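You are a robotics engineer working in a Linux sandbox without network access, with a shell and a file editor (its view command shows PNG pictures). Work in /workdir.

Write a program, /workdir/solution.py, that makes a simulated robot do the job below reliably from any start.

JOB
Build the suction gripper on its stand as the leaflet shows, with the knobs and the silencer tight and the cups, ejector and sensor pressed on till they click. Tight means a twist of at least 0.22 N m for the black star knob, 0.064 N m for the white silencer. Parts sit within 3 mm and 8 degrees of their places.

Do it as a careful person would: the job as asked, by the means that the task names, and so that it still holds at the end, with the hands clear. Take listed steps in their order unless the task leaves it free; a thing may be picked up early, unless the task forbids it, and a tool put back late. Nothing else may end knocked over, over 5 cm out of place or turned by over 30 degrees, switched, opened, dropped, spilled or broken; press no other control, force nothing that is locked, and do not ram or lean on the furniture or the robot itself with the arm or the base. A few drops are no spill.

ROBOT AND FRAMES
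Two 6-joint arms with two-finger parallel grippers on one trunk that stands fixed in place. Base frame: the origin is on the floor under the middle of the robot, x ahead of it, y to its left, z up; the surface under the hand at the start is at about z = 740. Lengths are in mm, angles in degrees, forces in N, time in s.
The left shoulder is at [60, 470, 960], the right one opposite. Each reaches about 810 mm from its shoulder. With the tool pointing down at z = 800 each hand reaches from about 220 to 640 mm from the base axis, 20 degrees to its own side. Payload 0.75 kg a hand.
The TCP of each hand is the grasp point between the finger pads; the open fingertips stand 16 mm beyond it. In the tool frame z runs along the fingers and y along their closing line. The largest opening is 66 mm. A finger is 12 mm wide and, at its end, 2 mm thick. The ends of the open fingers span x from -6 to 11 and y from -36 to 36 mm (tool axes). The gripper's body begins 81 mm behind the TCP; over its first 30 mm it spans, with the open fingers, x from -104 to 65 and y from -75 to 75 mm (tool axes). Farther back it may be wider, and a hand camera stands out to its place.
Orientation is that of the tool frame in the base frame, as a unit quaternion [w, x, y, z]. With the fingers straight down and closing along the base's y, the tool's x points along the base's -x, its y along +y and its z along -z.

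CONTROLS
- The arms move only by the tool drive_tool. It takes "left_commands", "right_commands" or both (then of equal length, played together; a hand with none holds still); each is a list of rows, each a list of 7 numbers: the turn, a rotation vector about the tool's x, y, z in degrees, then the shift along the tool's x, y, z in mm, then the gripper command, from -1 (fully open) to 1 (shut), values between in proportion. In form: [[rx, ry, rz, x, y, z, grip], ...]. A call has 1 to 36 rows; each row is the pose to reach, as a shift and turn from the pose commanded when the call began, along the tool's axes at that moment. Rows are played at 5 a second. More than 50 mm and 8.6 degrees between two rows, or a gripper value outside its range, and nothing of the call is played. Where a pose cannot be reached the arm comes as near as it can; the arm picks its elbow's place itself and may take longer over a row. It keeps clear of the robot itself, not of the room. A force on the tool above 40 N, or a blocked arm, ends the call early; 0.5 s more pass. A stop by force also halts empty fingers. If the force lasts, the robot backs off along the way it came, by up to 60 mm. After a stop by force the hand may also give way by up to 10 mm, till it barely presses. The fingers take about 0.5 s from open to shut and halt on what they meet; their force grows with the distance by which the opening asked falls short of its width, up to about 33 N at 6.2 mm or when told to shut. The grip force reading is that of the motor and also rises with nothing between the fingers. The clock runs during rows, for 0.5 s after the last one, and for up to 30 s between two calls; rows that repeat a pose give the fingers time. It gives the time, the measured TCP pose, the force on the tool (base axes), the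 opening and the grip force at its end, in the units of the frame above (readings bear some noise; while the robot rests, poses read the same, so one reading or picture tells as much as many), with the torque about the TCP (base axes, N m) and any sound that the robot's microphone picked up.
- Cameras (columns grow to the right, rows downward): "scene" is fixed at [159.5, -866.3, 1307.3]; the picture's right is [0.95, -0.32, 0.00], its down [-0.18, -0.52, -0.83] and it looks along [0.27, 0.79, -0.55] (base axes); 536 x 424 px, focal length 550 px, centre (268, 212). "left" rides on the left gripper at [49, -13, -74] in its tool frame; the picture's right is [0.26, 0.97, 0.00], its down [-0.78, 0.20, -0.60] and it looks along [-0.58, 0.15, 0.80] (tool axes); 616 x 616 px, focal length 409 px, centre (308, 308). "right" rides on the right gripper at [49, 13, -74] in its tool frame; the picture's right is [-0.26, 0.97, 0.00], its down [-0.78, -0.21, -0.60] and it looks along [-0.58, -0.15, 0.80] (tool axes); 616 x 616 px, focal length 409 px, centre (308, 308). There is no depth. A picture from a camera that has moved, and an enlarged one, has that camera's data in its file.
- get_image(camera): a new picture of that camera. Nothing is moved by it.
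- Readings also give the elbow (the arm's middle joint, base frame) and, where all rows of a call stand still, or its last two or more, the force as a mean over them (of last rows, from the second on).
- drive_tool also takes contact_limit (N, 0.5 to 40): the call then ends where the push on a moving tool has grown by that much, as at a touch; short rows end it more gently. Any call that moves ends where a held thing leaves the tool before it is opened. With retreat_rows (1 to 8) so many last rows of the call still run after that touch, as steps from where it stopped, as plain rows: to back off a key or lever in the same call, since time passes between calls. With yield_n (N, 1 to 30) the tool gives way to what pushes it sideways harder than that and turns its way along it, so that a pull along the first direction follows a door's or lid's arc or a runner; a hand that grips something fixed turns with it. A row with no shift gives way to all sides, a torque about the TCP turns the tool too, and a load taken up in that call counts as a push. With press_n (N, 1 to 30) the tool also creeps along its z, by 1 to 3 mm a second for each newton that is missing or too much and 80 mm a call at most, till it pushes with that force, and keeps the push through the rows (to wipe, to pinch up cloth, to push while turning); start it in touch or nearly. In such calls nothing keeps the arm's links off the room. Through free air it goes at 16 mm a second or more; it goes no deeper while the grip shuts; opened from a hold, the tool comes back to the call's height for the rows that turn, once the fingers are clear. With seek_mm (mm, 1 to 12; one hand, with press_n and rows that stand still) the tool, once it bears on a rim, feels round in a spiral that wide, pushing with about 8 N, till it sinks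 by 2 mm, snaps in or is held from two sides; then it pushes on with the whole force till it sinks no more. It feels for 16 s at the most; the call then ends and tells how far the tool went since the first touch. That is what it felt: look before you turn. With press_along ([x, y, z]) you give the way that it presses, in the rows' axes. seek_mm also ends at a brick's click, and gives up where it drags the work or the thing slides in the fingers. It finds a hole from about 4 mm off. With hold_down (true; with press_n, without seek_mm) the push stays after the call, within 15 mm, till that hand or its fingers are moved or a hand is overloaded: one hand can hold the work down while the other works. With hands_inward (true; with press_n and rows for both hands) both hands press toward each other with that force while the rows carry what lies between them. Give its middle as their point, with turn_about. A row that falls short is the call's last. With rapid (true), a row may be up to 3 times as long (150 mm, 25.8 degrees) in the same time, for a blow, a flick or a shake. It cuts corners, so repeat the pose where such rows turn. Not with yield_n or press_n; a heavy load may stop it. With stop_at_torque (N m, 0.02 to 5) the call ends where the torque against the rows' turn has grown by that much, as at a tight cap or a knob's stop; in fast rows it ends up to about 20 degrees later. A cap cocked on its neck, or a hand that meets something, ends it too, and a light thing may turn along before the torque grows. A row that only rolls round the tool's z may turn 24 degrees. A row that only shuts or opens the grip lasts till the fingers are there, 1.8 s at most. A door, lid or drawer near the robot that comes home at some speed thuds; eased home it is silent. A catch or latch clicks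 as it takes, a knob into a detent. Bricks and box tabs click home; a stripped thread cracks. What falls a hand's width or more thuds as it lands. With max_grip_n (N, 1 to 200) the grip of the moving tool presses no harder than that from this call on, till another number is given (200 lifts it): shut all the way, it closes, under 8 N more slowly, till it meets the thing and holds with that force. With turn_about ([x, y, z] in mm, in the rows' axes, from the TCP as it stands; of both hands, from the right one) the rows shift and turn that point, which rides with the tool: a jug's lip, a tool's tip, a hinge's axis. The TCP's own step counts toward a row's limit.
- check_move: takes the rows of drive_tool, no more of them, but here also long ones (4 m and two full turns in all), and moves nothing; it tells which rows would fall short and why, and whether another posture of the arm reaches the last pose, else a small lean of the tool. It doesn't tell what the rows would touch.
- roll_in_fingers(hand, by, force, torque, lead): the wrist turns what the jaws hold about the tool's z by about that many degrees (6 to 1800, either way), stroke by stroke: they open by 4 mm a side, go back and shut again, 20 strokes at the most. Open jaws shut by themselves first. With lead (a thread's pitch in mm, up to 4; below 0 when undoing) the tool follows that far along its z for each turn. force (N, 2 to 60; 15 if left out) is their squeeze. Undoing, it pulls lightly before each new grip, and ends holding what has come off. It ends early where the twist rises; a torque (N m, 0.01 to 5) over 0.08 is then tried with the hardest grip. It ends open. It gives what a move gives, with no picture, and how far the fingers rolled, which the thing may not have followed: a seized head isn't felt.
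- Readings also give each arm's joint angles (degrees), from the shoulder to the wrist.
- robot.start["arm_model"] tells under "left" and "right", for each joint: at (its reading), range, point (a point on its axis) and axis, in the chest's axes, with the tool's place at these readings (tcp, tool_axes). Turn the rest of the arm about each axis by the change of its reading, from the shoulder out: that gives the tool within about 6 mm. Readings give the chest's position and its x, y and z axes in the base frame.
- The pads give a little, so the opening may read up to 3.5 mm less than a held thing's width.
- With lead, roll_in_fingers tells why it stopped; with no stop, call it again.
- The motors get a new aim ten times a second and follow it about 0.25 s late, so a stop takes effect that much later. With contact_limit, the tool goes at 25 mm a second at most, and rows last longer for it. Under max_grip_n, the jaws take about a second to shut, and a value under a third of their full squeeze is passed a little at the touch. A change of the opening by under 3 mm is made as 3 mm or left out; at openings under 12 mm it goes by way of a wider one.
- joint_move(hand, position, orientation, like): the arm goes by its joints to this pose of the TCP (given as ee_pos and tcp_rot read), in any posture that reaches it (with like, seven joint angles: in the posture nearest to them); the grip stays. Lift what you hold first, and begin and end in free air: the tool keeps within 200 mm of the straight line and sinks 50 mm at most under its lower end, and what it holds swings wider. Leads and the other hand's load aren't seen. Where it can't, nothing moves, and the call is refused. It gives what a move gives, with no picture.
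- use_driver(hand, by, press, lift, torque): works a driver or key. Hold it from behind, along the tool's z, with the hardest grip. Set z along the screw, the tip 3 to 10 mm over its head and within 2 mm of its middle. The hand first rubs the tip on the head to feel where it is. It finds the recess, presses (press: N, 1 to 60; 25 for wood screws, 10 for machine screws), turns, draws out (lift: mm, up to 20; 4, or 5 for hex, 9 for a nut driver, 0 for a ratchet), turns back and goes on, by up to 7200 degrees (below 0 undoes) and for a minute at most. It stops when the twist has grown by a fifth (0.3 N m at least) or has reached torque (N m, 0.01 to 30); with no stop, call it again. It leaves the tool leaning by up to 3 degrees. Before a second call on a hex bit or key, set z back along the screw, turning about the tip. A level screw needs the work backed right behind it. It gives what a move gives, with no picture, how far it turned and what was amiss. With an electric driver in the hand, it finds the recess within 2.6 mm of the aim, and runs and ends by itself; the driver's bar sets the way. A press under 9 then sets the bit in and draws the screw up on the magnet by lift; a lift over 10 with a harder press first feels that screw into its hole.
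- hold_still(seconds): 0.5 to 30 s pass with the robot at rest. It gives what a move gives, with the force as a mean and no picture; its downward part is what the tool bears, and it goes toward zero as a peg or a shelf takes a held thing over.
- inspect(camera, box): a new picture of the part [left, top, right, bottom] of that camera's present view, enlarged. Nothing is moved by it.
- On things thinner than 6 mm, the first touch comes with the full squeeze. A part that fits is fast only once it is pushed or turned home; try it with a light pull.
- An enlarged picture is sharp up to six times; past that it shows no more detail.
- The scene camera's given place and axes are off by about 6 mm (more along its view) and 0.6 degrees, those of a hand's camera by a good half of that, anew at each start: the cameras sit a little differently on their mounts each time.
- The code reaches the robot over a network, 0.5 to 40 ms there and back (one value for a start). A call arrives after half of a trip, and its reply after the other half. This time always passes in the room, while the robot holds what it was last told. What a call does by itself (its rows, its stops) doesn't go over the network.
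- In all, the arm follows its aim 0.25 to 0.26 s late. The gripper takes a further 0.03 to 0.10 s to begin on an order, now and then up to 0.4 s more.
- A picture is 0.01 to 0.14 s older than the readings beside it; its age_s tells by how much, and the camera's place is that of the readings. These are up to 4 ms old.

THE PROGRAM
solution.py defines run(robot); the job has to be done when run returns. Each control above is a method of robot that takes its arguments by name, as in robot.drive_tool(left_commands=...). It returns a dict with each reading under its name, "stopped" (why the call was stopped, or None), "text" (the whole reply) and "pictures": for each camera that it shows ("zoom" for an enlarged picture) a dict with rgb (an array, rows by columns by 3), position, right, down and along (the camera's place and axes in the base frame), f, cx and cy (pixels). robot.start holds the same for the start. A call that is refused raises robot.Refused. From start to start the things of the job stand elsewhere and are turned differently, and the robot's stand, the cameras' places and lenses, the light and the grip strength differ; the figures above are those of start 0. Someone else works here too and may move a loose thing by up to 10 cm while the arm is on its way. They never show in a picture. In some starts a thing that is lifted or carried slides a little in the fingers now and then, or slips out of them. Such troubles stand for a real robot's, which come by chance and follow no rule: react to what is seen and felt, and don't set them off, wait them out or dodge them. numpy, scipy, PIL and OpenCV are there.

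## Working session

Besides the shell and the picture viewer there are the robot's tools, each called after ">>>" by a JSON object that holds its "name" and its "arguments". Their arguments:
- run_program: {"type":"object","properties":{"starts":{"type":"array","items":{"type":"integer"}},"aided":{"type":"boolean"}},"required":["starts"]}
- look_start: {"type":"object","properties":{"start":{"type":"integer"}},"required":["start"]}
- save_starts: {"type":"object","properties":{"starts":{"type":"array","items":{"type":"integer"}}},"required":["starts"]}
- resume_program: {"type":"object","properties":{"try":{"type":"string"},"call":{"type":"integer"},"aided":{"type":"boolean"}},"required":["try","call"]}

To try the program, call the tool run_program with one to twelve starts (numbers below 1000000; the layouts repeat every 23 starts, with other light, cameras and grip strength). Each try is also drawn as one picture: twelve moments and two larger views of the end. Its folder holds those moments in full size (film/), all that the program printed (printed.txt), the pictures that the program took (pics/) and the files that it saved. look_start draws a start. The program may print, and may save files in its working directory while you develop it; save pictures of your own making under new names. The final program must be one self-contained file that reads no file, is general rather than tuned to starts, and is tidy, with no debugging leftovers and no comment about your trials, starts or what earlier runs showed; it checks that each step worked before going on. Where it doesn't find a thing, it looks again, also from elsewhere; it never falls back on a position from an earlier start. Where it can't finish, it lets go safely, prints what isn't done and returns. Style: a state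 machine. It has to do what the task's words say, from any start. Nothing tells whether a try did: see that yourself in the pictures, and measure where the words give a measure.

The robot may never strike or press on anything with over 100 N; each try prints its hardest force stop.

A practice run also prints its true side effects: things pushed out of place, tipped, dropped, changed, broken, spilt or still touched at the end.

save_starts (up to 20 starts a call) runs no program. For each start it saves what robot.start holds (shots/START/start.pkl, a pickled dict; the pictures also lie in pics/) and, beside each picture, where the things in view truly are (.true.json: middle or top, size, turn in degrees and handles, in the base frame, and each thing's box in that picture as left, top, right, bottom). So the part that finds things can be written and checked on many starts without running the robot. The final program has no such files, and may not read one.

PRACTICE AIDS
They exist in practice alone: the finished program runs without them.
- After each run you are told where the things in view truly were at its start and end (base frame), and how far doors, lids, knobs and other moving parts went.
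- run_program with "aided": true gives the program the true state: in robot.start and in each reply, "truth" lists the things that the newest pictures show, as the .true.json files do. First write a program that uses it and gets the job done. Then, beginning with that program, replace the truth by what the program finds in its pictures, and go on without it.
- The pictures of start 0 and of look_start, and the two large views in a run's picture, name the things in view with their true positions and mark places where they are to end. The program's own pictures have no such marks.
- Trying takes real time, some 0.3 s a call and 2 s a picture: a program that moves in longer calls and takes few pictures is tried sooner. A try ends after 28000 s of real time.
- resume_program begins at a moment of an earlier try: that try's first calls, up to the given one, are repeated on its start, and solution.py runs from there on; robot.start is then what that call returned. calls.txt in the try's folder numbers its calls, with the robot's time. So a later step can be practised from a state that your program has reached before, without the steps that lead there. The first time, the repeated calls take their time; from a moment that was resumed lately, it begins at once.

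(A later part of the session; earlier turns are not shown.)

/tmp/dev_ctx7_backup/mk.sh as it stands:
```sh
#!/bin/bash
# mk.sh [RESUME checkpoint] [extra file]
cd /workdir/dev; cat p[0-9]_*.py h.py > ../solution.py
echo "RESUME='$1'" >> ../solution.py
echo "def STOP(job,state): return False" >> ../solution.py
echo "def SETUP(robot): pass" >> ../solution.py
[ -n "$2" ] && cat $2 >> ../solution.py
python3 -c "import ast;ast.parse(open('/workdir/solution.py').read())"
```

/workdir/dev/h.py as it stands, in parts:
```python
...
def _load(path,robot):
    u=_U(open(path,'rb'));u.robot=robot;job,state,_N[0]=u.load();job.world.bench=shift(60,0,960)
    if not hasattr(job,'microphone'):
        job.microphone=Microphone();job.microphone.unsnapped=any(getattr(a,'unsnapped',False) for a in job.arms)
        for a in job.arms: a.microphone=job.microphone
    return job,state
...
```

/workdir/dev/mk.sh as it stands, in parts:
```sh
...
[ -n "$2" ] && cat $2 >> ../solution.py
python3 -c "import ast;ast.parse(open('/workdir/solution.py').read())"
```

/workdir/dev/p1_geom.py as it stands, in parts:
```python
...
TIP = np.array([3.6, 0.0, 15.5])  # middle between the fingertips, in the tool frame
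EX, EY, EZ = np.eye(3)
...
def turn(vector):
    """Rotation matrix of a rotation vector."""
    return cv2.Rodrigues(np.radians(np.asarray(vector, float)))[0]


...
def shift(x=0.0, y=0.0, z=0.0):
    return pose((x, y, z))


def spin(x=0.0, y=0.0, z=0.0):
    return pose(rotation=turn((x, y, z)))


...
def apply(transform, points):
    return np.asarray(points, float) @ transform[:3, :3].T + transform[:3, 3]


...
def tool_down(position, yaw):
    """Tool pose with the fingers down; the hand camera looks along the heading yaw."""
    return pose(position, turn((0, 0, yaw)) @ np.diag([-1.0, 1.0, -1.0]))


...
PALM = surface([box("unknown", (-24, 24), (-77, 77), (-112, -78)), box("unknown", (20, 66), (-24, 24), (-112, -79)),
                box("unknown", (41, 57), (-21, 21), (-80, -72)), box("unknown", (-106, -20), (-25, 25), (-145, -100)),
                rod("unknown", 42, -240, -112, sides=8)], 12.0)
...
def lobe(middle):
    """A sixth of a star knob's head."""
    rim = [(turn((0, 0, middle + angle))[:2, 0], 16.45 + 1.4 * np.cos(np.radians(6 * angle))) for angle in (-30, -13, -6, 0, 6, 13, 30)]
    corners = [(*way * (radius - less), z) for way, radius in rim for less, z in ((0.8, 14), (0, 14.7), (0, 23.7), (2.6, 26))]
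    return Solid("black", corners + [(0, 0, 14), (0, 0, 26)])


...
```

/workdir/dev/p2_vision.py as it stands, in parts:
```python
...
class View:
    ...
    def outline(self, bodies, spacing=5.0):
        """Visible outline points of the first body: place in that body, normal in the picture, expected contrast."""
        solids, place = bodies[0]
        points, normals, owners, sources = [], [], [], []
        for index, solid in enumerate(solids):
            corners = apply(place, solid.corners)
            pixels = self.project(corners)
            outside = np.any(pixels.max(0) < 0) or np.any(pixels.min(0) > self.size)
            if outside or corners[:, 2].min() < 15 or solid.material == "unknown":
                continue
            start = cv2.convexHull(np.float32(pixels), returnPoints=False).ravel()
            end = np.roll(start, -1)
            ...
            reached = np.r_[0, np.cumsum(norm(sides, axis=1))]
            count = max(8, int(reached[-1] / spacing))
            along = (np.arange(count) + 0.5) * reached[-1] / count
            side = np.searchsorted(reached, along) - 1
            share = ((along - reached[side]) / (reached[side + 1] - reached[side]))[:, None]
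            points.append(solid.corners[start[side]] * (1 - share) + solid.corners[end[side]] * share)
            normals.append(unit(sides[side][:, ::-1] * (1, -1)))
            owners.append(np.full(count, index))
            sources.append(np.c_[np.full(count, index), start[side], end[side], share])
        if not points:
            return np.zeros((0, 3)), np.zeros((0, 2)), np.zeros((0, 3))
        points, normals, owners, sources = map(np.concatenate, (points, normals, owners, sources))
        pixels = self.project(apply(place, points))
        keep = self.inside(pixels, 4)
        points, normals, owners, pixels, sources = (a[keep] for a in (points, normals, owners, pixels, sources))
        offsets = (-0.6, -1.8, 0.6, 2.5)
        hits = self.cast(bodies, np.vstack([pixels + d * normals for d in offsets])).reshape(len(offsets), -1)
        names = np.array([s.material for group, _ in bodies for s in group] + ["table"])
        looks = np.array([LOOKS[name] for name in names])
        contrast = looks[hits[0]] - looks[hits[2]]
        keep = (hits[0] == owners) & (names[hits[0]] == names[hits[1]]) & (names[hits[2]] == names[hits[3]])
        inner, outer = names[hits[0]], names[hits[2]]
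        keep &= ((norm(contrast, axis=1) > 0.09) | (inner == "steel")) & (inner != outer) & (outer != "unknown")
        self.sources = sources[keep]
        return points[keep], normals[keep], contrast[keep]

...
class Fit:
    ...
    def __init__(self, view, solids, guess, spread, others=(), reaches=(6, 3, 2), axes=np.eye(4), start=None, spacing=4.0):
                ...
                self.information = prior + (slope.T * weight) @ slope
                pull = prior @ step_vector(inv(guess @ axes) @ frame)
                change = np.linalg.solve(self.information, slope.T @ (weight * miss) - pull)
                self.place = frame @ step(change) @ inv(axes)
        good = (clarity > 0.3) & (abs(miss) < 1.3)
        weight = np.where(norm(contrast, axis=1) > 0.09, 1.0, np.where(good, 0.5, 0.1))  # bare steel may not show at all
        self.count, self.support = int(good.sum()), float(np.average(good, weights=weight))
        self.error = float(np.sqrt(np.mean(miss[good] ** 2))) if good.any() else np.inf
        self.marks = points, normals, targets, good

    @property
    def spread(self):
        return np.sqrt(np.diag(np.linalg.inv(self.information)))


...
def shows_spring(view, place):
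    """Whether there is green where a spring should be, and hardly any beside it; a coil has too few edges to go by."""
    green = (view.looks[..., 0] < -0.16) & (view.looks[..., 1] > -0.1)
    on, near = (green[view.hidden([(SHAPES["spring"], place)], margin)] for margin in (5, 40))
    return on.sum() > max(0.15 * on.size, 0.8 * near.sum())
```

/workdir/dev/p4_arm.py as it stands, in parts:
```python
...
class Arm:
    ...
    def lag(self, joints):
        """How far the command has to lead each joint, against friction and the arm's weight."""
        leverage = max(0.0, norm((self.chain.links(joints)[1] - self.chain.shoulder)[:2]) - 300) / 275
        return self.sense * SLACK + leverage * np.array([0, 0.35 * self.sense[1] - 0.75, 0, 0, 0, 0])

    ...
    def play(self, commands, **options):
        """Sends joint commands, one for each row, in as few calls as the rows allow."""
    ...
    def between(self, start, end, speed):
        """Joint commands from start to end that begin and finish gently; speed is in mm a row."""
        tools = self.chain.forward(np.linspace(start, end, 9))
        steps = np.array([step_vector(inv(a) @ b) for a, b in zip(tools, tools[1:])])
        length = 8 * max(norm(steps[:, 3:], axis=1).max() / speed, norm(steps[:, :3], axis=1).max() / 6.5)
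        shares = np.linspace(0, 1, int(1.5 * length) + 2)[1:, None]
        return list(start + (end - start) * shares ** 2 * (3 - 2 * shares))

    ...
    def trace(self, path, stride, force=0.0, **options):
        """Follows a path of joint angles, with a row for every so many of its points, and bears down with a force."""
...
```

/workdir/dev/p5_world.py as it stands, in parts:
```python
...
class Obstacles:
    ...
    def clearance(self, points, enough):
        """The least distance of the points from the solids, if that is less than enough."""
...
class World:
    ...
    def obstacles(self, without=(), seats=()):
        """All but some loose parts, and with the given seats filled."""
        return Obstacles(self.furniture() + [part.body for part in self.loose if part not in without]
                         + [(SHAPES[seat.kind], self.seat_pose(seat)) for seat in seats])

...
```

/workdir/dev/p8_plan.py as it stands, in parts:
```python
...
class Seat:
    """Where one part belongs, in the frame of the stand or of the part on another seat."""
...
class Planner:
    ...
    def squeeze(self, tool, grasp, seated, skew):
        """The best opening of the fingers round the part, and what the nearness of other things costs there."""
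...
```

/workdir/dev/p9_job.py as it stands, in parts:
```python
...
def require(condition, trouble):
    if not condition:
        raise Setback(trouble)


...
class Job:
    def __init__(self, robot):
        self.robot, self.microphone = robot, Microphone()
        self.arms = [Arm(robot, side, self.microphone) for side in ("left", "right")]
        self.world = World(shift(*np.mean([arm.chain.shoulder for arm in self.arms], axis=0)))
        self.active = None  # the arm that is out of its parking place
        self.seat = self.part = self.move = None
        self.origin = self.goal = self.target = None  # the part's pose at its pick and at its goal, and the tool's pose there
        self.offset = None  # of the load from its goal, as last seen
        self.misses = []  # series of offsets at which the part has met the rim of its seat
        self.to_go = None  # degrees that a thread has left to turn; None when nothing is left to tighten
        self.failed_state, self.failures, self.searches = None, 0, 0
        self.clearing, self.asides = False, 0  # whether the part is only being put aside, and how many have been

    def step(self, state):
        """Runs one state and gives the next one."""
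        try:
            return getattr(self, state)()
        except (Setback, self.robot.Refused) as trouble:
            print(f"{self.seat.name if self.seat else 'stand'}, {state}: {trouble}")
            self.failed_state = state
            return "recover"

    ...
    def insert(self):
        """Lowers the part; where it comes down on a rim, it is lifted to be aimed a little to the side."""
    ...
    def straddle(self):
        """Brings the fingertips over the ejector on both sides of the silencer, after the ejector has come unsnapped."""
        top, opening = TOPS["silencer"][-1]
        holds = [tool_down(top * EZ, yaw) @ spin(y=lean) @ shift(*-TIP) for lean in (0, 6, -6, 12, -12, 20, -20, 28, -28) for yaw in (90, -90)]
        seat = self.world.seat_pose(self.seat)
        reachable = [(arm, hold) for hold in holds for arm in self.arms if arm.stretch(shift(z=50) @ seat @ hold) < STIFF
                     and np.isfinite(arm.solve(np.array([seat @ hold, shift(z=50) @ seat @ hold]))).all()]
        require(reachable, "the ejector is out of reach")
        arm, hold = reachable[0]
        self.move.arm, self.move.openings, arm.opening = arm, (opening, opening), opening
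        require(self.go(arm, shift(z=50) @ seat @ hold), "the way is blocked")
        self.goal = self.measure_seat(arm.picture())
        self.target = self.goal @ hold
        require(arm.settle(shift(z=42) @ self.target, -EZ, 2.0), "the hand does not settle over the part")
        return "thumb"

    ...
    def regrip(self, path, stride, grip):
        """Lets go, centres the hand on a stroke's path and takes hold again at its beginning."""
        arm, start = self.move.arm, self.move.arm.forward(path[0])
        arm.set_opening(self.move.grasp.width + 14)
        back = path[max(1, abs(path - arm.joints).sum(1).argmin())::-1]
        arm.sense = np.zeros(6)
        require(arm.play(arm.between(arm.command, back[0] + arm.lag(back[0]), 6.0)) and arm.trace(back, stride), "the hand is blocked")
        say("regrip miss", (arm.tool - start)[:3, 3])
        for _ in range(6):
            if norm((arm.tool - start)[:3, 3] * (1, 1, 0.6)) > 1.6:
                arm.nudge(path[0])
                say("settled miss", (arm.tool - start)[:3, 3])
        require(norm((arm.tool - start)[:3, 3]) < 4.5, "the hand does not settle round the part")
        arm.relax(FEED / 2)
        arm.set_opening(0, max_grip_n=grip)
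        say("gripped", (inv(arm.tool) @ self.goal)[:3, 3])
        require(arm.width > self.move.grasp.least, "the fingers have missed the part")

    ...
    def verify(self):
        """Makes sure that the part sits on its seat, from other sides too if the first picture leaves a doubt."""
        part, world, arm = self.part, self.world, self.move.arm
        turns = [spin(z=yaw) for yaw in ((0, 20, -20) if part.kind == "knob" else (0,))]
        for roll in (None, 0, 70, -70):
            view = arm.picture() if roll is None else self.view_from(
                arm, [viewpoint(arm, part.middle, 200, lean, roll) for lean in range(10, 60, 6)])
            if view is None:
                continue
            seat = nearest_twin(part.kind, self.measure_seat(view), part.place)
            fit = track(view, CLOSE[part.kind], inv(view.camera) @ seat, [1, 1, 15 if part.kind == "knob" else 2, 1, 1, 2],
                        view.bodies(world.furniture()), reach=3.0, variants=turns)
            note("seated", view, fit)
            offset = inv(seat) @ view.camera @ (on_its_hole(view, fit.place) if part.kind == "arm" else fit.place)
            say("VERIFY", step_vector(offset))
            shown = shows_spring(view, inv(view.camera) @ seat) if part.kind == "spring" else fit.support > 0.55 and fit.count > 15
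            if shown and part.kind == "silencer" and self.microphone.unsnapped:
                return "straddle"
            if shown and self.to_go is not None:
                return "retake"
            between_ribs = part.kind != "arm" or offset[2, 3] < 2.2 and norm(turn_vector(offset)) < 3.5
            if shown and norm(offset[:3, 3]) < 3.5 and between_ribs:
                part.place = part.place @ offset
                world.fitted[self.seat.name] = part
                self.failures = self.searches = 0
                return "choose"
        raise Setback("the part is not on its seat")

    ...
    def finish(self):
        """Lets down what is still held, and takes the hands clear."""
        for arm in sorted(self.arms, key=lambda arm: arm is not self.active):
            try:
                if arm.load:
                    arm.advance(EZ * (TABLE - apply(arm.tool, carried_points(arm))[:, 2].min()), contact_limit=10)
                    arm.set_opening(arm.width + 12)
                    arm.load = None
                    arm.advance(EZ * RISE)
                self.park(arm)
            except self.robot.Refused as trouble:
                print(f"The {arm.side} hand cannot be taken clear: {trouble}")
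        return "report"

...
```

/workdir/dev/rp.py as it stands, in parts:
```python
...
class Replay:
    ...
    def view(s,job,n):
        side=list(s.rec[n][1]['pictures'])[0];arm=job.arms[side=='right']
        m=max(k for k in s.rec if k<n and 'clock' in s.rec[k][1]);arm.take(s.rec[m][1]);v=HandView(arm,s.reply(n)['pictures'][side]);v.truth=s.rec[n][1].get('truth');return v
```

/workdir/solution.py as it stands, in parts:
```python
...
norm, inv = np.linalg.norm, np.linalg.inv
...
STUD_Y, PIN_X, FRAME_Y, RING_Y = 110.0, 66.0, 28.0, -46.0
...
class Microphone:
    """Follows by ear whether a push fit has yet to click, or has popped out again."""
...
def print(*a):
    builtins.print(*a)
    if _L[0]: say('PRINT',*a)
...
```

```bash
cd /workdir/dev; cat p7_travel.py p8_plan.py; sed -n 268,285p p9_job.py
```

```text
# ---------------------------------------------------------------- ways through free air

SIGHT = unit(np.array([-0.3, 0.0, 1.0]))  # a line of sight that the fingers leave free, in the tool frame
BERTH = 25.0  # clearance for fast moves, in which the soft joints cut corners


def facing(arm, point, lean=0.0, roll=0.0, sway=0.0):
    """Tool pose at a point: leaning away from the shoulder, swayed sideways and rolled about the fingers."""
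    return tool_down(point, heading(point - arm.chain.shoulder)) @ spin(y=-lean) @ spin(x=sway) @ spin(z=roll)


def viewpoint(arm, point, distance, lean=0.0, roll=0.0, sway=0.0):
    """Tool pose from which the camera sees a point at a distance."""
    return facing(arm, point, lean, roll, sway) @ shift(*-arm.mount[:3, 3] - distance * SIGHT)


def carried_points(arm):
    """Points on the hand and on its load, in the tool frame."""
    points = hand_points(max(arm.width, arm.opening))
    return points if arm.load is None else np.vstack([points, apply(arm.load.place, SKINS[arm.load.kind])])


def room(obstacles, points, enough):
    """Clearance of points from the obstacles and from the table."""
    return obstacles.clearance(points, min(enough, points[:, 2].min() - TABLE))


def lifted(arm, joints, height):
    """Joint angles for the tool raised to a height, and drawn in as far as the arm's reach asks."""
    tool = arm.forward(joints)
    tool[2, 3] = max(tool[2, 3], height)
    inward = unit((arm.chain.shoulder - tool[:3, 3]) * (1, 1, 0))
    options = arm.solve(np.array([shift(*inward * way) @ tool for way in range(0, 160, 8)]))
    options = options[np.isfinite(options[:, 0])]
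    return options[0] if len(options) else joints


def route(arm, goal, obstacles):
    """Joint waypoints that go up, across at the lowest height that leaves a wide berth, and down."""
    points, ways = carried_points(arm), []
    heights = arm.forward(np.array([arm.joints, goal]))[:, 2, 3]
    for height in [0] + [heights.min() + more for more in (40, 70, 100, 140, 190, 250, 320)]:
        start, end = (lifted(arm, joints, height) for joints in (arm.joints, goal))
        path = np.linspace(start, end, int(abs(end - start) @ [0.5, 0.4, 0.4, 0.2, 0.2, 0.1]) + 2)
        berth = min(room(obstacles, apply(tool, points), BERTH) for tool in arm.forward(path))
        ways.append((berth - 10 * (not arm.in_the_clear(path[1:]).all()), height, start, end))
        if ways[-1][0] >= BERTH:
            break
    waypoints = [arm.joints, *max(ways)[2:], goal]
    return [b for a, b in zip(waypoints, waypoints[1:]) if abs(b - a).max() > 0.01] or [goal]


# ---------------------------------------------------------------- seats and grasps

class Seat:
    """Where one part belongs, in the frame of the stand or of the part on another seat."""

    def __init__(self, name, kind, base, place, entry):
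        self.name, self.kind, self.base, self.place = name, kind, base, place
        self.entry = entry  # how high above the seat the part first meets what it goes onto


def leaflet_steps():
    """The seats in the order of the leaflet; within one step the order is free."""
    ends = {"left": STUD_Y, "right": -STUD_Y}
    steps = [[Seat(f"{end} cross arm", "arm", None, shift(0, y, BEAM), 24) for end, y in ends.items()],
             [Seat(f"{end} star knob", "knob", None, shift(0, y, BEAM + BAR), 11.5) for end, y in ends.items()],
             [Seat("sensor", "sensor", None, shift(0, RING_Y, BEAM), 12),
              Seat("ejector", "ejector", None, shift(0, FRAME_Y, BEAM) @ spin(z=90), 5.5)],
             [Seat("silencer", "silencer", "ejector", shift(z=26), 9)]]
    height = BAR
    for kind in ("spring", "collar", "cup"):
        steps.append([Seat(f"{end} {pin} {kind}", kind, f"{end} cross arm", shift(x, 0, height), PIN_TOP - height)
                      for end in ends for pin, x in (("far", PIN_X), ("near", -PIN_X))])
        height += HEIGHTS[kind]
    return steps


STEPS = leaflet_steps()
SEATS = {seat.name: seat for seats in STEPS for seat in seats}
SCREWED, PRESSED = ("knob", "silencer"), ("sensor", "ejector", "cup")


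class Pinch:
    """A place where the fingers can take a part, by the pose of an upright hand there."""

    def __init__(self, frame, width, depths, cost=0.0, at_seat=0.0, skew=0):
        self.frame, self.width, self.depths = frame, width, depths
        self.cost, self.at_seat = cost, at_seat
        self.skew = skew  # fingers that close this far askew on a lying part turn it square to them


def across(height, x=0.0, yaw=0):
    return tool_down((x, 0, height), yaw)


def end_to_end(kind):
    return Pinch(shift(z=HEIGHTS[kind] / 2) @ spin(x=90) @ across(0), HEIGHTS[kind], (4,), 1, np.inf, 24)


PINCHES = {
    "arm": [Pinch(across(8, x), 26, (4,), abs(x) / 25) for x in (0, 25, -25)]
    + [Pinch(across(24, PIN_X, yaw), 8, (9,), 2, np.inf) for yaw in (90, -90)],
    "knob": [Pinch(across(20), 34, (9, 5))],
    "sensor": [Pinch(across(31), 18, (9, 4)), Pinch(across(22), 18, (4,), 1, np.inf, 48), end_to_end("sensor")],
    "ejector": [Pinch(across(18), 22, (9,)), Pinch(across(16, yaw=90), 56, (8, 5), 0.5, 1, 12), end_to_end("ejector")],
    "silencer": [Pinch(across(23), 18, (9, 4)), Pinch(across(17), 18, (4,), 1, np.inf, 48), end_to_end("silencer")],
    "spring": [Pinch(across(15), 13, (8, 4, 1.5), skew=12)],
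    "collar": [Pinch(across(7), 16, (4.5, 2.5), skew=12)],
    "cup": [Pinch(across(21.5), 30, (9, 4), skew=12)],
}
LEANS = np.array([0, 4, 8, 15, 22, 30, 38, 42, 45, 48, 52, 60, 75, 90, 110, 128, 132, 135, 138, 142, 160, 180])
# The lean of the hand against the part that costs as much at the seat as a third of a regrasp.
SEAT_LEANS = {"arm": 12, "knob": 15, "silencer": 15, "sensor": 15, "ejector": 15, "cup": 15, "spring": 20, "collar": 20}
RETAKE = 4.0  # cost of letting go of a part that is started on its thread, to turn it with a less leaning hand
REGRASP = 3.0  # cost of putting a part down and taking it anew
RISE = 28.0  # the open fingers wait this high above a pinch
OPEN_TABLE = 215.0  # from this far ahead of the robot on, a hand can come straight down
HOVER = 16.0  # a part waits this high above what it goes onto
LANDMARKS = [(x, y, BEAM) for x in (-PIN_X, -24, 24, PIN_X) for y in np.linspace(-150, 150, 9)]
HAND_HULL = hand_points(40)[ConvexHull(hand_points(40)).vertices]


def upward(place):
    """The way of a hand that leaves a place, for each mm of height: straight up, but aslant from under the robot's bench."""
    return EZ + EX * np.clip((OPEN_TABLE - place[0, 3]) / RISE, 0, 1.2)


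class Grasp:
    """One way to hold a part: the tool's poses in the part's frame that the part's symmetry makes alike."""

    def __init__(self, kind, pinch, lean, depth):
        self.width, self.skew = pinch.width, pinch.skew
        self.lean, self.least = lean, 12.0 if kind == "cup" else self.width - 5.5  # a smaller opening shows empty fingers
        self.pad = np.array([0.0 if kind in SCREWED and abs(lean) < 10 else 2.5, 0, TIP[2] - depth])
        tool = pinch.frame @ spin(y=lean) @ shift(*-self.pad)
        self.tools = np.array([spin(z=angle) @ tool for angle in range(0, 360, PERIODS.get(kind, 15))])
        self.rise = RISE + 26 * (self.width < 10)  # a pin stands far up between the fingers
        self.cost = pinch.cost + 0.15 * (pinch.depths[0] - depth)
        self.turn_cost = (lean / 3) ** 2 if kind in SCREWED else 0.0
        steep = abs(lean) <= (22 if kind in SCREWED else 46)
        self.seat_cost = pinch.at_seat + (lean / SEAT_LEANS[kind]) ** 2 + min(self.turn_cost, RETAKE) if steep else np.inf


GRASPS = {kind: [Grasp(kind, pinch, lean, depth) for pinch in pinches for depth in pinch.depths
                 for lean in np.unique(np.r_[LEANS, -LEANS[:-1]])] for kind, pinches in PINCHES.items()}


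class Move:
    """One pick and place: an arm, a grasp, the tool's poses in the part's frame at both ends, and the goal."""

    def __init__(self, arm, grasp, pick, put, openings, goal, seated, cost):
        self.arm, self.grasp, self.pick, self.put = arm, grasp, pick, put
        self.openings, self.goal, self.seated, self.cost = openings, goal, seated, cost


class Planner:
    """Finds the cheapest series of moves that takes a part to its goal, by way of free spots on the table if need be."""

    def __init__(self, world, arms, part, obstacles, unrest=0.0):
        self.world, self.arms, self.obstacles = world, arms, obstacles
        bottom = apply(part.place, SKINS[part.kind])[:, 2].min()
        floor = next((level for level in (TABLE, TABLE + PLATE) if abs(level - bottom) < 5.5), bottom)
        self.part = part = Part(part.kind, shift(z=floor - bottom) @ part.place)
        self.upright = part.place[2, 2] > 0.9
        self.grasps = [grasp for grasp in GRASPS[part.kind] if abs(grasp.lean) <= 52 or not self.upright]
        self.holds = np.array([grasp.tools for grasp in self.grasps])
        self.unrest = unrest  # after failures, chance costs bring other grasps into play
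        self.skews = [0] if self.upright else list(range(-48, 49, 12))
        self.sources = [shift(*part.middle) @ spin(z=skew) @ shift(*-part.middle) @ part.place for skew in self.skews]
        if part.kind in REVERSIBLE and not self.upright:
            self.sources += [place @ shift(z=HEIGHTS[part.kind]) @ spin(y=180) for place in self.sources]
            self.skews *= 2
        askew = [[abs(skew) / 8 if abs(skew) <= grasp.skew else np.inf for grasp in self.grasps] for skew in self.skews]
        self.picks = self.price(self.sources, RISE * upward(part.place)) + np.float32(askew)[..., None]

    def spots(self):
        """Poses in which the part can be put down on the bare table."""
        kind, places = self.part.kind, []
        radius = norm(SKINS[kind] - (0, 0, HEIGHTS[kind] / 2), axis=1).max() + 14
        table = cv2.morphologyEx(np.uint8(self.world.table), cv2.MORPH_CLOSE, np.ones((5, 5)))
        roomy = cv2.distanceTransform(np.pad(table, 1), cv2.DIST_L2, 3)[1:-1, 1:-1] * CELL > min(radius, 60) + 15
        for centre in CELLS[::4, ::5][roomy[::4, ::5]]:
            if centre[0] < OPEN_TABLE or min(norm((centre - arm.chain.shoulder)[:2]) for arm in self.arms) > 600:
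                continue
            for rest in RESTS[kind][:1 if self.upright else 2]:
                period = PERIODS.get(kind, 1) if rest[2, 2] > 0.9 else 360
                for yaw in range(0, period, 30):
                    place = shift(*centre) @ spin(z=yaw) @ rest
                    if self.obstacles.clearance(apply(place, SKINS[kind][::3]), 16.0) >= 16:
                        places.append(place)
        return places

    def price(self, places, rise=RISE * EZ):
        """Costs by arm, place, grasp and tool pose, as far as reach and the table decide them."""
        holds = self.holds
        if len(places) > 60:
            return np.concatenate([self.price(places[start:start + 60], rise) for start in range(0, len(places), 60)], axis=1)
        places = np.reshape(places, (-1, 4, 4))
        costs = np.full((len(self.arms), len(places), *holds.shape[:2]), np.inf, np.float32)
        level, down = (np.einsum("pi,gvi->pgv", places[:, 2, :3], holds[..., :3, axis]) for axis in (1, 2))
        index = np.nonzero((abs(level) < 0.2) & (down < -0.55))
        tools = places[index[0]] @ holds[index[1:]]
        lowest = (tools[:, 2, :3] @ HAND_HULL.T).min(1) + tools[:, 2, 3]
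        common = np.where(lowest > TABLE + 1.4, 1.5 * (1 + down[index]) + 30 * level[index] ** 2, np.inf)
        common += np.array([grasp.cost / 2 for grasp in self.grasps])[index[1]]
        for arm, row in zip(self.arms, costs):
            raised = shift(*rise) @ tools
            stretch = np.maximum(arm.stretch(tools), arm.stretch(raised))
            near = (stretch < REACH) & np.isfinite(common)
            joints, above, stretch = arm.solve(tools[near]), arm.solve(raised[near]), stretch[near]
            cost = common[near] + 0.6 * (np.maximum(stretch - 520, 0) / 76) ** 2 + (np.maximum(stretch - 578, 0) / 12) ** 2
            cost += 0.4 * (joints[:, 5] / 180) ** 2 + 0.3 * (joints[:, 3] / 60) ** 2 + np.maximum(25 - joints[:, 4], 0) / 20
            row[tuple(each[near] for each in index)] = np.nan_to_num(cost + 0 * above[:, 0], nan=np.inf, posinf=np.inf)
        return costs

    def squeeze(self, tool, grasp, seated, skew):
        """The best opening of the fingers round the part, and what the nearness of other things costs there."""
        tool, gaps, enough = (shift(z=3) @ tool, (4,), 2.0) if seated else (tool, (7, 3.5), 6.0)
        options = []
        for gap in gaps:
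            opening = min(OPEN, grasp.width + 2 * gap + abs(skew) * (0.3 + abs(skew) / 400))
            fingers = np.vstack([hand_points(width)[:-len(PALM)] for width in (opening, grasp.width)])
            free = min(self.obstacles.clearance(apply(tool, fingers), enough), self.obstacles.clearance(apply(tool, PALM), 12.0) - 6)
            options.append((3 * (1 - free / enough) ** 2 + 0.15 * (gaps[0] - gap) if free > 0.5 else np.inf, opening))
            if free >= enough:
                break
        return min(options)

    def solve(self, goals, puts, seated):
        """The first move of the cheapest series that ends on the first goal if that is a seat, or else on any goal."""
        places, first, openings = self.sources + goals, len(self.sources), {}
        costs = np.concatenate([self.picks, puts], axis=1)
        chance = np.random.default_rng(int(100 * self.unrest))
        for shape in (costs[:, :1].shape, (len(places), 1, 1)):
            costs += self.unrest * chance.random(shape, np.float32)
        best = costs.min(-1)
        for _ in range(1500):
            to_go = np.full(len(places), np.inf, np.float32)
            to_go[first:first + 1 if seated else None] = 0
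            for _ in range(4 if seated and len(goals) > 1 else 1):
                finish = (best[:, first:] + to_go[first:, None]).min(1)
                to_go = np.minimum(to_go, REGRASP + (best + finish[:, None]).min((0, 2)))
            place, series = int(to_go[:first].argmin()), []
            total = to_go[place] - REGRASP
            if not np.isfinite(total):
                return None
            while to_go[place] > 0 and len(series) < 8:
                arm, grasp = np.unravel_index((best[:, place] + finish).argmin(), finish.shape)
                goal = first + int((best[arm, first:, grasp] + to_go[first:]).argmin())
                series += [(arm, each, grasp, int(costs[arm, each, grasp].argmin())) for each in (place, goal)]
                place = goal
            # Clearances take time, so they are checked only for the poses that come into question.
            unchecked = [key for key in dict.fromkeys(series) if key not in openings]
            if not unchecked:
                (arm, source, grasp, pick), (_, goal, _, put) = series[:2]
                hold = self.holds[grasp, pick]
                return Move(self.arms[arm], self.grasps[grasp], inv(self.part.place) @ places[source] @ hold, hold,
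                            [openings[key] for key in series[:2]], places[goal] @ self.holds[grasp, put] @ inv(hold),
                            seated and goal == first, total)
            for key in unchecked:
                extra, openings[key] = self.squeeze(places[key[1]] @ self.holds[key[2:]], self.grasps[key[2]],
                                                    seated and key[1] == first, self.skews[key[1]] if key[1] < first else 0)
                costs[key] += extra
                best[key[:3]] = costs[key[:3]].min()
        return None

    def can_pick(self):
        """Whether the fingers can get at the part with some room to spare."""
        keys = sorted(map(tuple, np.argwhere(np.isfinite(self.picks))), key=self.picks.__getitem__)
        return any(self.squeeze(self.sources[place] @ self.holds[grasp, hold], self.grasps[grasp], False, self.skews[place])[0] < 1.5
                   for _, place, grasp, hold in keys)

    def blindness(self, place):
        """Costs of the tool poses round a place from which a hand's camera sees little of the stand."""
        cameras = np.array([place @ self.holds @ arm.mount for arm in self.arms])
        marks = (apply(self.world.stand, LANDMARKS) - cameras[..., None, :3, 3]) @ cameras[..., :3, :3]
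        return np.maximum(1 - 4 * (abs(marks[..., :2]).max(-1) < 0.7 * marks[..., 2]).mean(-1), 0)[:, None]

    def to_seat(self, seat, direct=False):
        place = self.world.seat_pose(seat)
        puts = self.price([place], (seat.entry + HOVER) * EZ) + np.float32(self.blindness(shift(z=seat.entry) @ place))
        puts += np.array([grasp.seat_cost for grasp in self.grasps])[:, None]
        move = self.solve([place], puts, True)
        if not direct and (move is None or move.cost > REGRASP + 1):
            spots = self.spots()
            move = self.solve([place] + spots, np.concatenate([puts, self.price(spots)], axis=1), True) or move
        return move

    def to_turn(self):
        """The best hold for turning the part where it is."""
        costs = np.float32([grasp.seat_cost + grasp.turn_cost for grasp in self.grasps])
        return self.solve([self.part.place], self.picks + costs[:, None], True)

    def aside(self):
        """A move to an open spot, far from the stand and from the other parts."""
        others = [part.middle for part in self.world.loose]
        spots = [spot for spot in self.spots() if self.world.off_plate(spot[:3, 3]) > 100]
        crowding = [max(0, 2 - norm(others - spot[:3, 3], axis=1).min() / 70) for spot in spots]
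        return self.solve(spots, self.price(spots) + np.float32(crowding)[:, None, None], False) if spots else None
        others, pads = view.bodies(self.world.furniture()), inv(load.place) @ shift(*self.move.grasp.pad)
        fit = track(view, arm.load_solids, inv(arm.mount) @ load.place, [0.7, 1.5, 1.5, 2.5, 0.4, 3], others, pads, 5.0)
        if fit.support < 0.75:
            note("load0", view, fit)
            slides = [shift(*-way * view.tool[2, :3]) @ spin(y=tilt) for way in (0, 8, -8) for tilt in (0, 12, -12)]
            slid = track(view, arm.load_solids, inv(arm.mount) @ load.place, [1, 10, 2, 6, 0.5, 6], others, pads, 6.0, slides)
            fit = slid if slid.support > fit.support + 0.08 else fit
        note("load", view, fit)
        say("in hand", step_vector(arm.mount @ fit.place @ self.move.put))
        if fit.support > 0.5:
            load.place = arm.mount @ (on_its_hole(view, fit.place) if load.kind == "arm" and self.move.seated else fit.place)
        require(fit.support > 0.5 or not self.move.seated, "the part does not show in the fingers")

    def measure_seat(self, view):
        """The seat's pose as this picture shows it: first the whole stand is fitted, then what carries the seat."""
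        world, seat, load = self.world, self.seat, view.arm.load
        held = [self.part.body if load is None else (view.arm.load_solids, view.tool @ load.place)]
        fitted = [part.body for part in world.fitted.values()]
```

```bash
cd /workdir/dev; python3 - <<'E'
from ed import *
sub('p9_job.py','''        except (Setback, self.robot.Refused) as trouble:
            print(f"{self.seat.name''','''        except self.troubles as trouble:
            print(f"{self.seat.name''')
sub('p9_job.py','''            except self.robot.Refused as trouble:
                print(f"The''','''            except self.troubles as trouble:
                print(f"The''')
sub('p9_job.py','''        self.robot, self.microphone = robot, Microphone()
''','''        self.robot, self.microphone = robot, Microphone()
        self.troubles = Setback, robot.Refused, ValueError, IndexError  # the last two come of fits and paths that break down
''')
sub('p8_plan.py','''Seat(f"{end} {pin} {kind}", kind,''','''Seat(f"{pin} {end} {kind}", kind,''')
sub('p8_plan.py','''(("far", PIN_X), ("near", -PIN_X))''','''(("first", PIN_X), ("second", -PIN_X))''')
E
cat > fin.py <<'E'
"""Builds the final solution.py from the p files, without the development hooks."""
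import glob,re,ast,sys
src=''.join(open(f).read() for f in sorted(glob.glob('/workdir/dev/p[0-9]_*.py')))
def sub(a,b):
    global src
    assert src.count(a)==1,(a,src.count(a))
    src=src.replace(a,b)
src=''.join(l for l in src.splitlines(True) if not re.match(r'\s*(say|note)\(',l))
sub('''        self.marks = points, normals, targets, good

    @property
    def spread(self):
        return np.sqrt(np.diag(np.linalg.inv(self.information)))
''','')
open(sys.argv[1] if len(sys.argv)>1 else '/workdir/solution.py','w').write(src)
tree=ast.parse(src)
print(len(src.splitlines()),'lines')
for i,l in enumerate(src.splitlines(),1):
    if len(l)>130: print('long',i,len(l),l.strip()[:60])
words=re.findall(r'[A-Za-z_]\w*',src)
import collections
c=collections.Counter(words)
names=set()
for n in ast.walk(tree):
    if isinstance(n,(ast.FunctionDef,ast.ClassDef)): names.add(n.name)
    elif isinstance(n,ast.Name) and isinstance(n.ctx,ast.Store): names.add(n.id)
    elif isinstance(n,ast.Attribute) and isinstance(n.ctx,ast.Store): names.add(n.attr)
    elif isinstance(n,ast.arg): names.add(n.arg)
print('once:',[n for n in names if c[n]<2])
loads={n.attr for n in ast.walk(tree) if isinstance(n,ast.Attribute) and isinstance(n.ctx,ast.Load)}
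print('attrs never read:',{n.attr for n in ast.walk(tree) if isinstance(n,ast.Attribute) and isinstance(n.ctx,ast.Store)}-loads)
for f in ast.walk(tree):
    if isinstance(f,ast.FunctionDef):
        st={n.id for n in ast.walk(f) if isinstance(n,ast.Name) and isinstance(n.ctx,ast.Store)}|{a.arg for a in f.args.args}
        ld={n.id for n in ast.walk(f) if isinstance(n,ast.Name) and isinstance(n.ctx,ast.Load)}
        if st-ld-{'_','self'}: print('unused in',f.name,st-ld-{'_','self'})
E
python3 - <<'E'
import sys; sys.path.insert(0,'/workdir/dev')
import os; os.chdir('/workdir/dev')
from ed import *
sub('p2_vision.py','points, normals, owners, sources = [], [], [], []','points, normals, owners = [], [], []')
sub('p2_vision.py','            sources.append(np.c_[np.full(count, index), start[side], end[side], share])\n','')
sub('p2_vision.py','points, normals, owners, sources = map(np.concatenate, (points, normals, owners, sources))','points, normals, owners = map(np.concatenate, (points, normals, owners))')
sub('p2_vision.py','points, normals, owners, pixels, sources = (a[keep] for a in (points, normals, owners, pixels, sources))','points, normals, owners, pixels = (a[keep] for a in (points, normals, owners, pixels))')
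sub('p2_vision.py','        self.sources = sources[keep]\n','')
E
python3 fin.py /tmp/final.py; python3 -m pyflakes /tmp/final.py 2>&1 | head
```

```text
2066 lines
long 198 136 rim = [(turn((0, 0, middle + angle))[:2, 0], 16.45 + 1.4 * n
long 1414 133 free = min(self.obstacles.clearance(apply(tool, fingers), en
long 1461 133 return any(self.squeeze(self.sources[place] @ self.holds[gra
long 1865 143 holds = [tool_down(top * EZ, yaw) @ spin(y=lean) @ shift(*-T
long 1889 135 require(arm.play(arm.between(arm.command, back[0] + arm.lag(
long 1979 131 shown = shows_spring(view, inv(view.camera) @ seat) if part.
once: []
attrs never read: set()
unused in find_leaflet {'row'}
python3.13: No module named pyflakes
```

```bash
cd /workdir/dev; python3 - <<'E'
from ed import *
sub('p1_geom.py','''    rim = [(turn((0, 0, middle + angle))[:2, 0], 16.45 + 1.4 * np.cos(np.radians(6 * angle))) for angle in (-30, -13, -6, 0, 6, 13, 30)]''',
'''    rim = [(turn((0, 0, middle + angle))[:2, 0], 16.45 + 1.4 * np.cos(np.radians(6 * angle)))
           for angle in (-30, -13, -6, 0, 6, 13, 30)]''')
sub('p8_plan.py','''            free = min(self.obstacles.clearance(apply(tool, fingers), enough), self.obstacles.clearance(apply(tool, PALM), 12.0) - 6)''',
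'''            free = min(self.obstacles.clearance(apply(tool, fingers), enough),
                       self.obstacles.clearance(apply(tool, PALM), 12.0) - 6)''')
sub('p8_plan.py','''        return any(self.squeeze(self.sources[place] @ self.holds[grasp, hold], self.grasps[grasp], False, self.skews[place])[0] < 1.5
                   for _, place, grasp, hold in keys)''','''        options = (self.squeeze(self.sources[place] @ self.holds[grasp, hold], self.grasps[grasp], False, self.skews[place])
                   for _, place, grasp, hold in keys)
        return any(cost < 1.5 for cost, _ in options)''')
sub('p9_job.py','''        holds = [tool_down(top * EZ, yaw) @ spin(y=lean) @ shift(*-TIP) for lean in (0, 6, -6, 12, -12, 20, -20, 28, -28) for yaw in (90, -90)]''',
'''        holds = [tool_down(top * EZ, yaw) @ spin(y=lean) @ shift(*-TIP)
                 for lean in (0, 6, -6, 12, -12, 20, -20, 28, -28) for yaw in (90, -90)]''')
sub('p9_job.py','''        require(arm.play(arm.between(arm.command, back[0] + arm.lag(back[0]), 6.0)) and arm.trace(back, stride), "the hand is blocked")''',
'''        require(arm.play(arm.between(arm.command, back[0] + arm.lag(back[0]), 6.0)), "the hand is blocked")
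        require(arm.trace(back, stride), "the hand is blocked")''')
sub('p9_job.py','''            shown = shows_spring(view, inv(view.camera) @ seat) if part.kind == "spring" else fit.support > 0.55 and fit.count > 15
''','''            shown = fit.support > 0.55 and fit.count > 15
            if part.kind == "spring":
                shown = shows_spring(view, inv(view.camera) @ seat)
''')
E
python3 fin.py /tmp/final.py; sed -i 's/job.world.bench=shift(60,0,960)/job.troubles=(Setback,robot.Refused,ValueError,IndexError)/' h.py; cat x4.py; ./mk.sh "" x4.py
```

```text
2073 lines
once: []
attrs never read: set()
unused in find_leaflet {'row'}
PATIENCE=4
```

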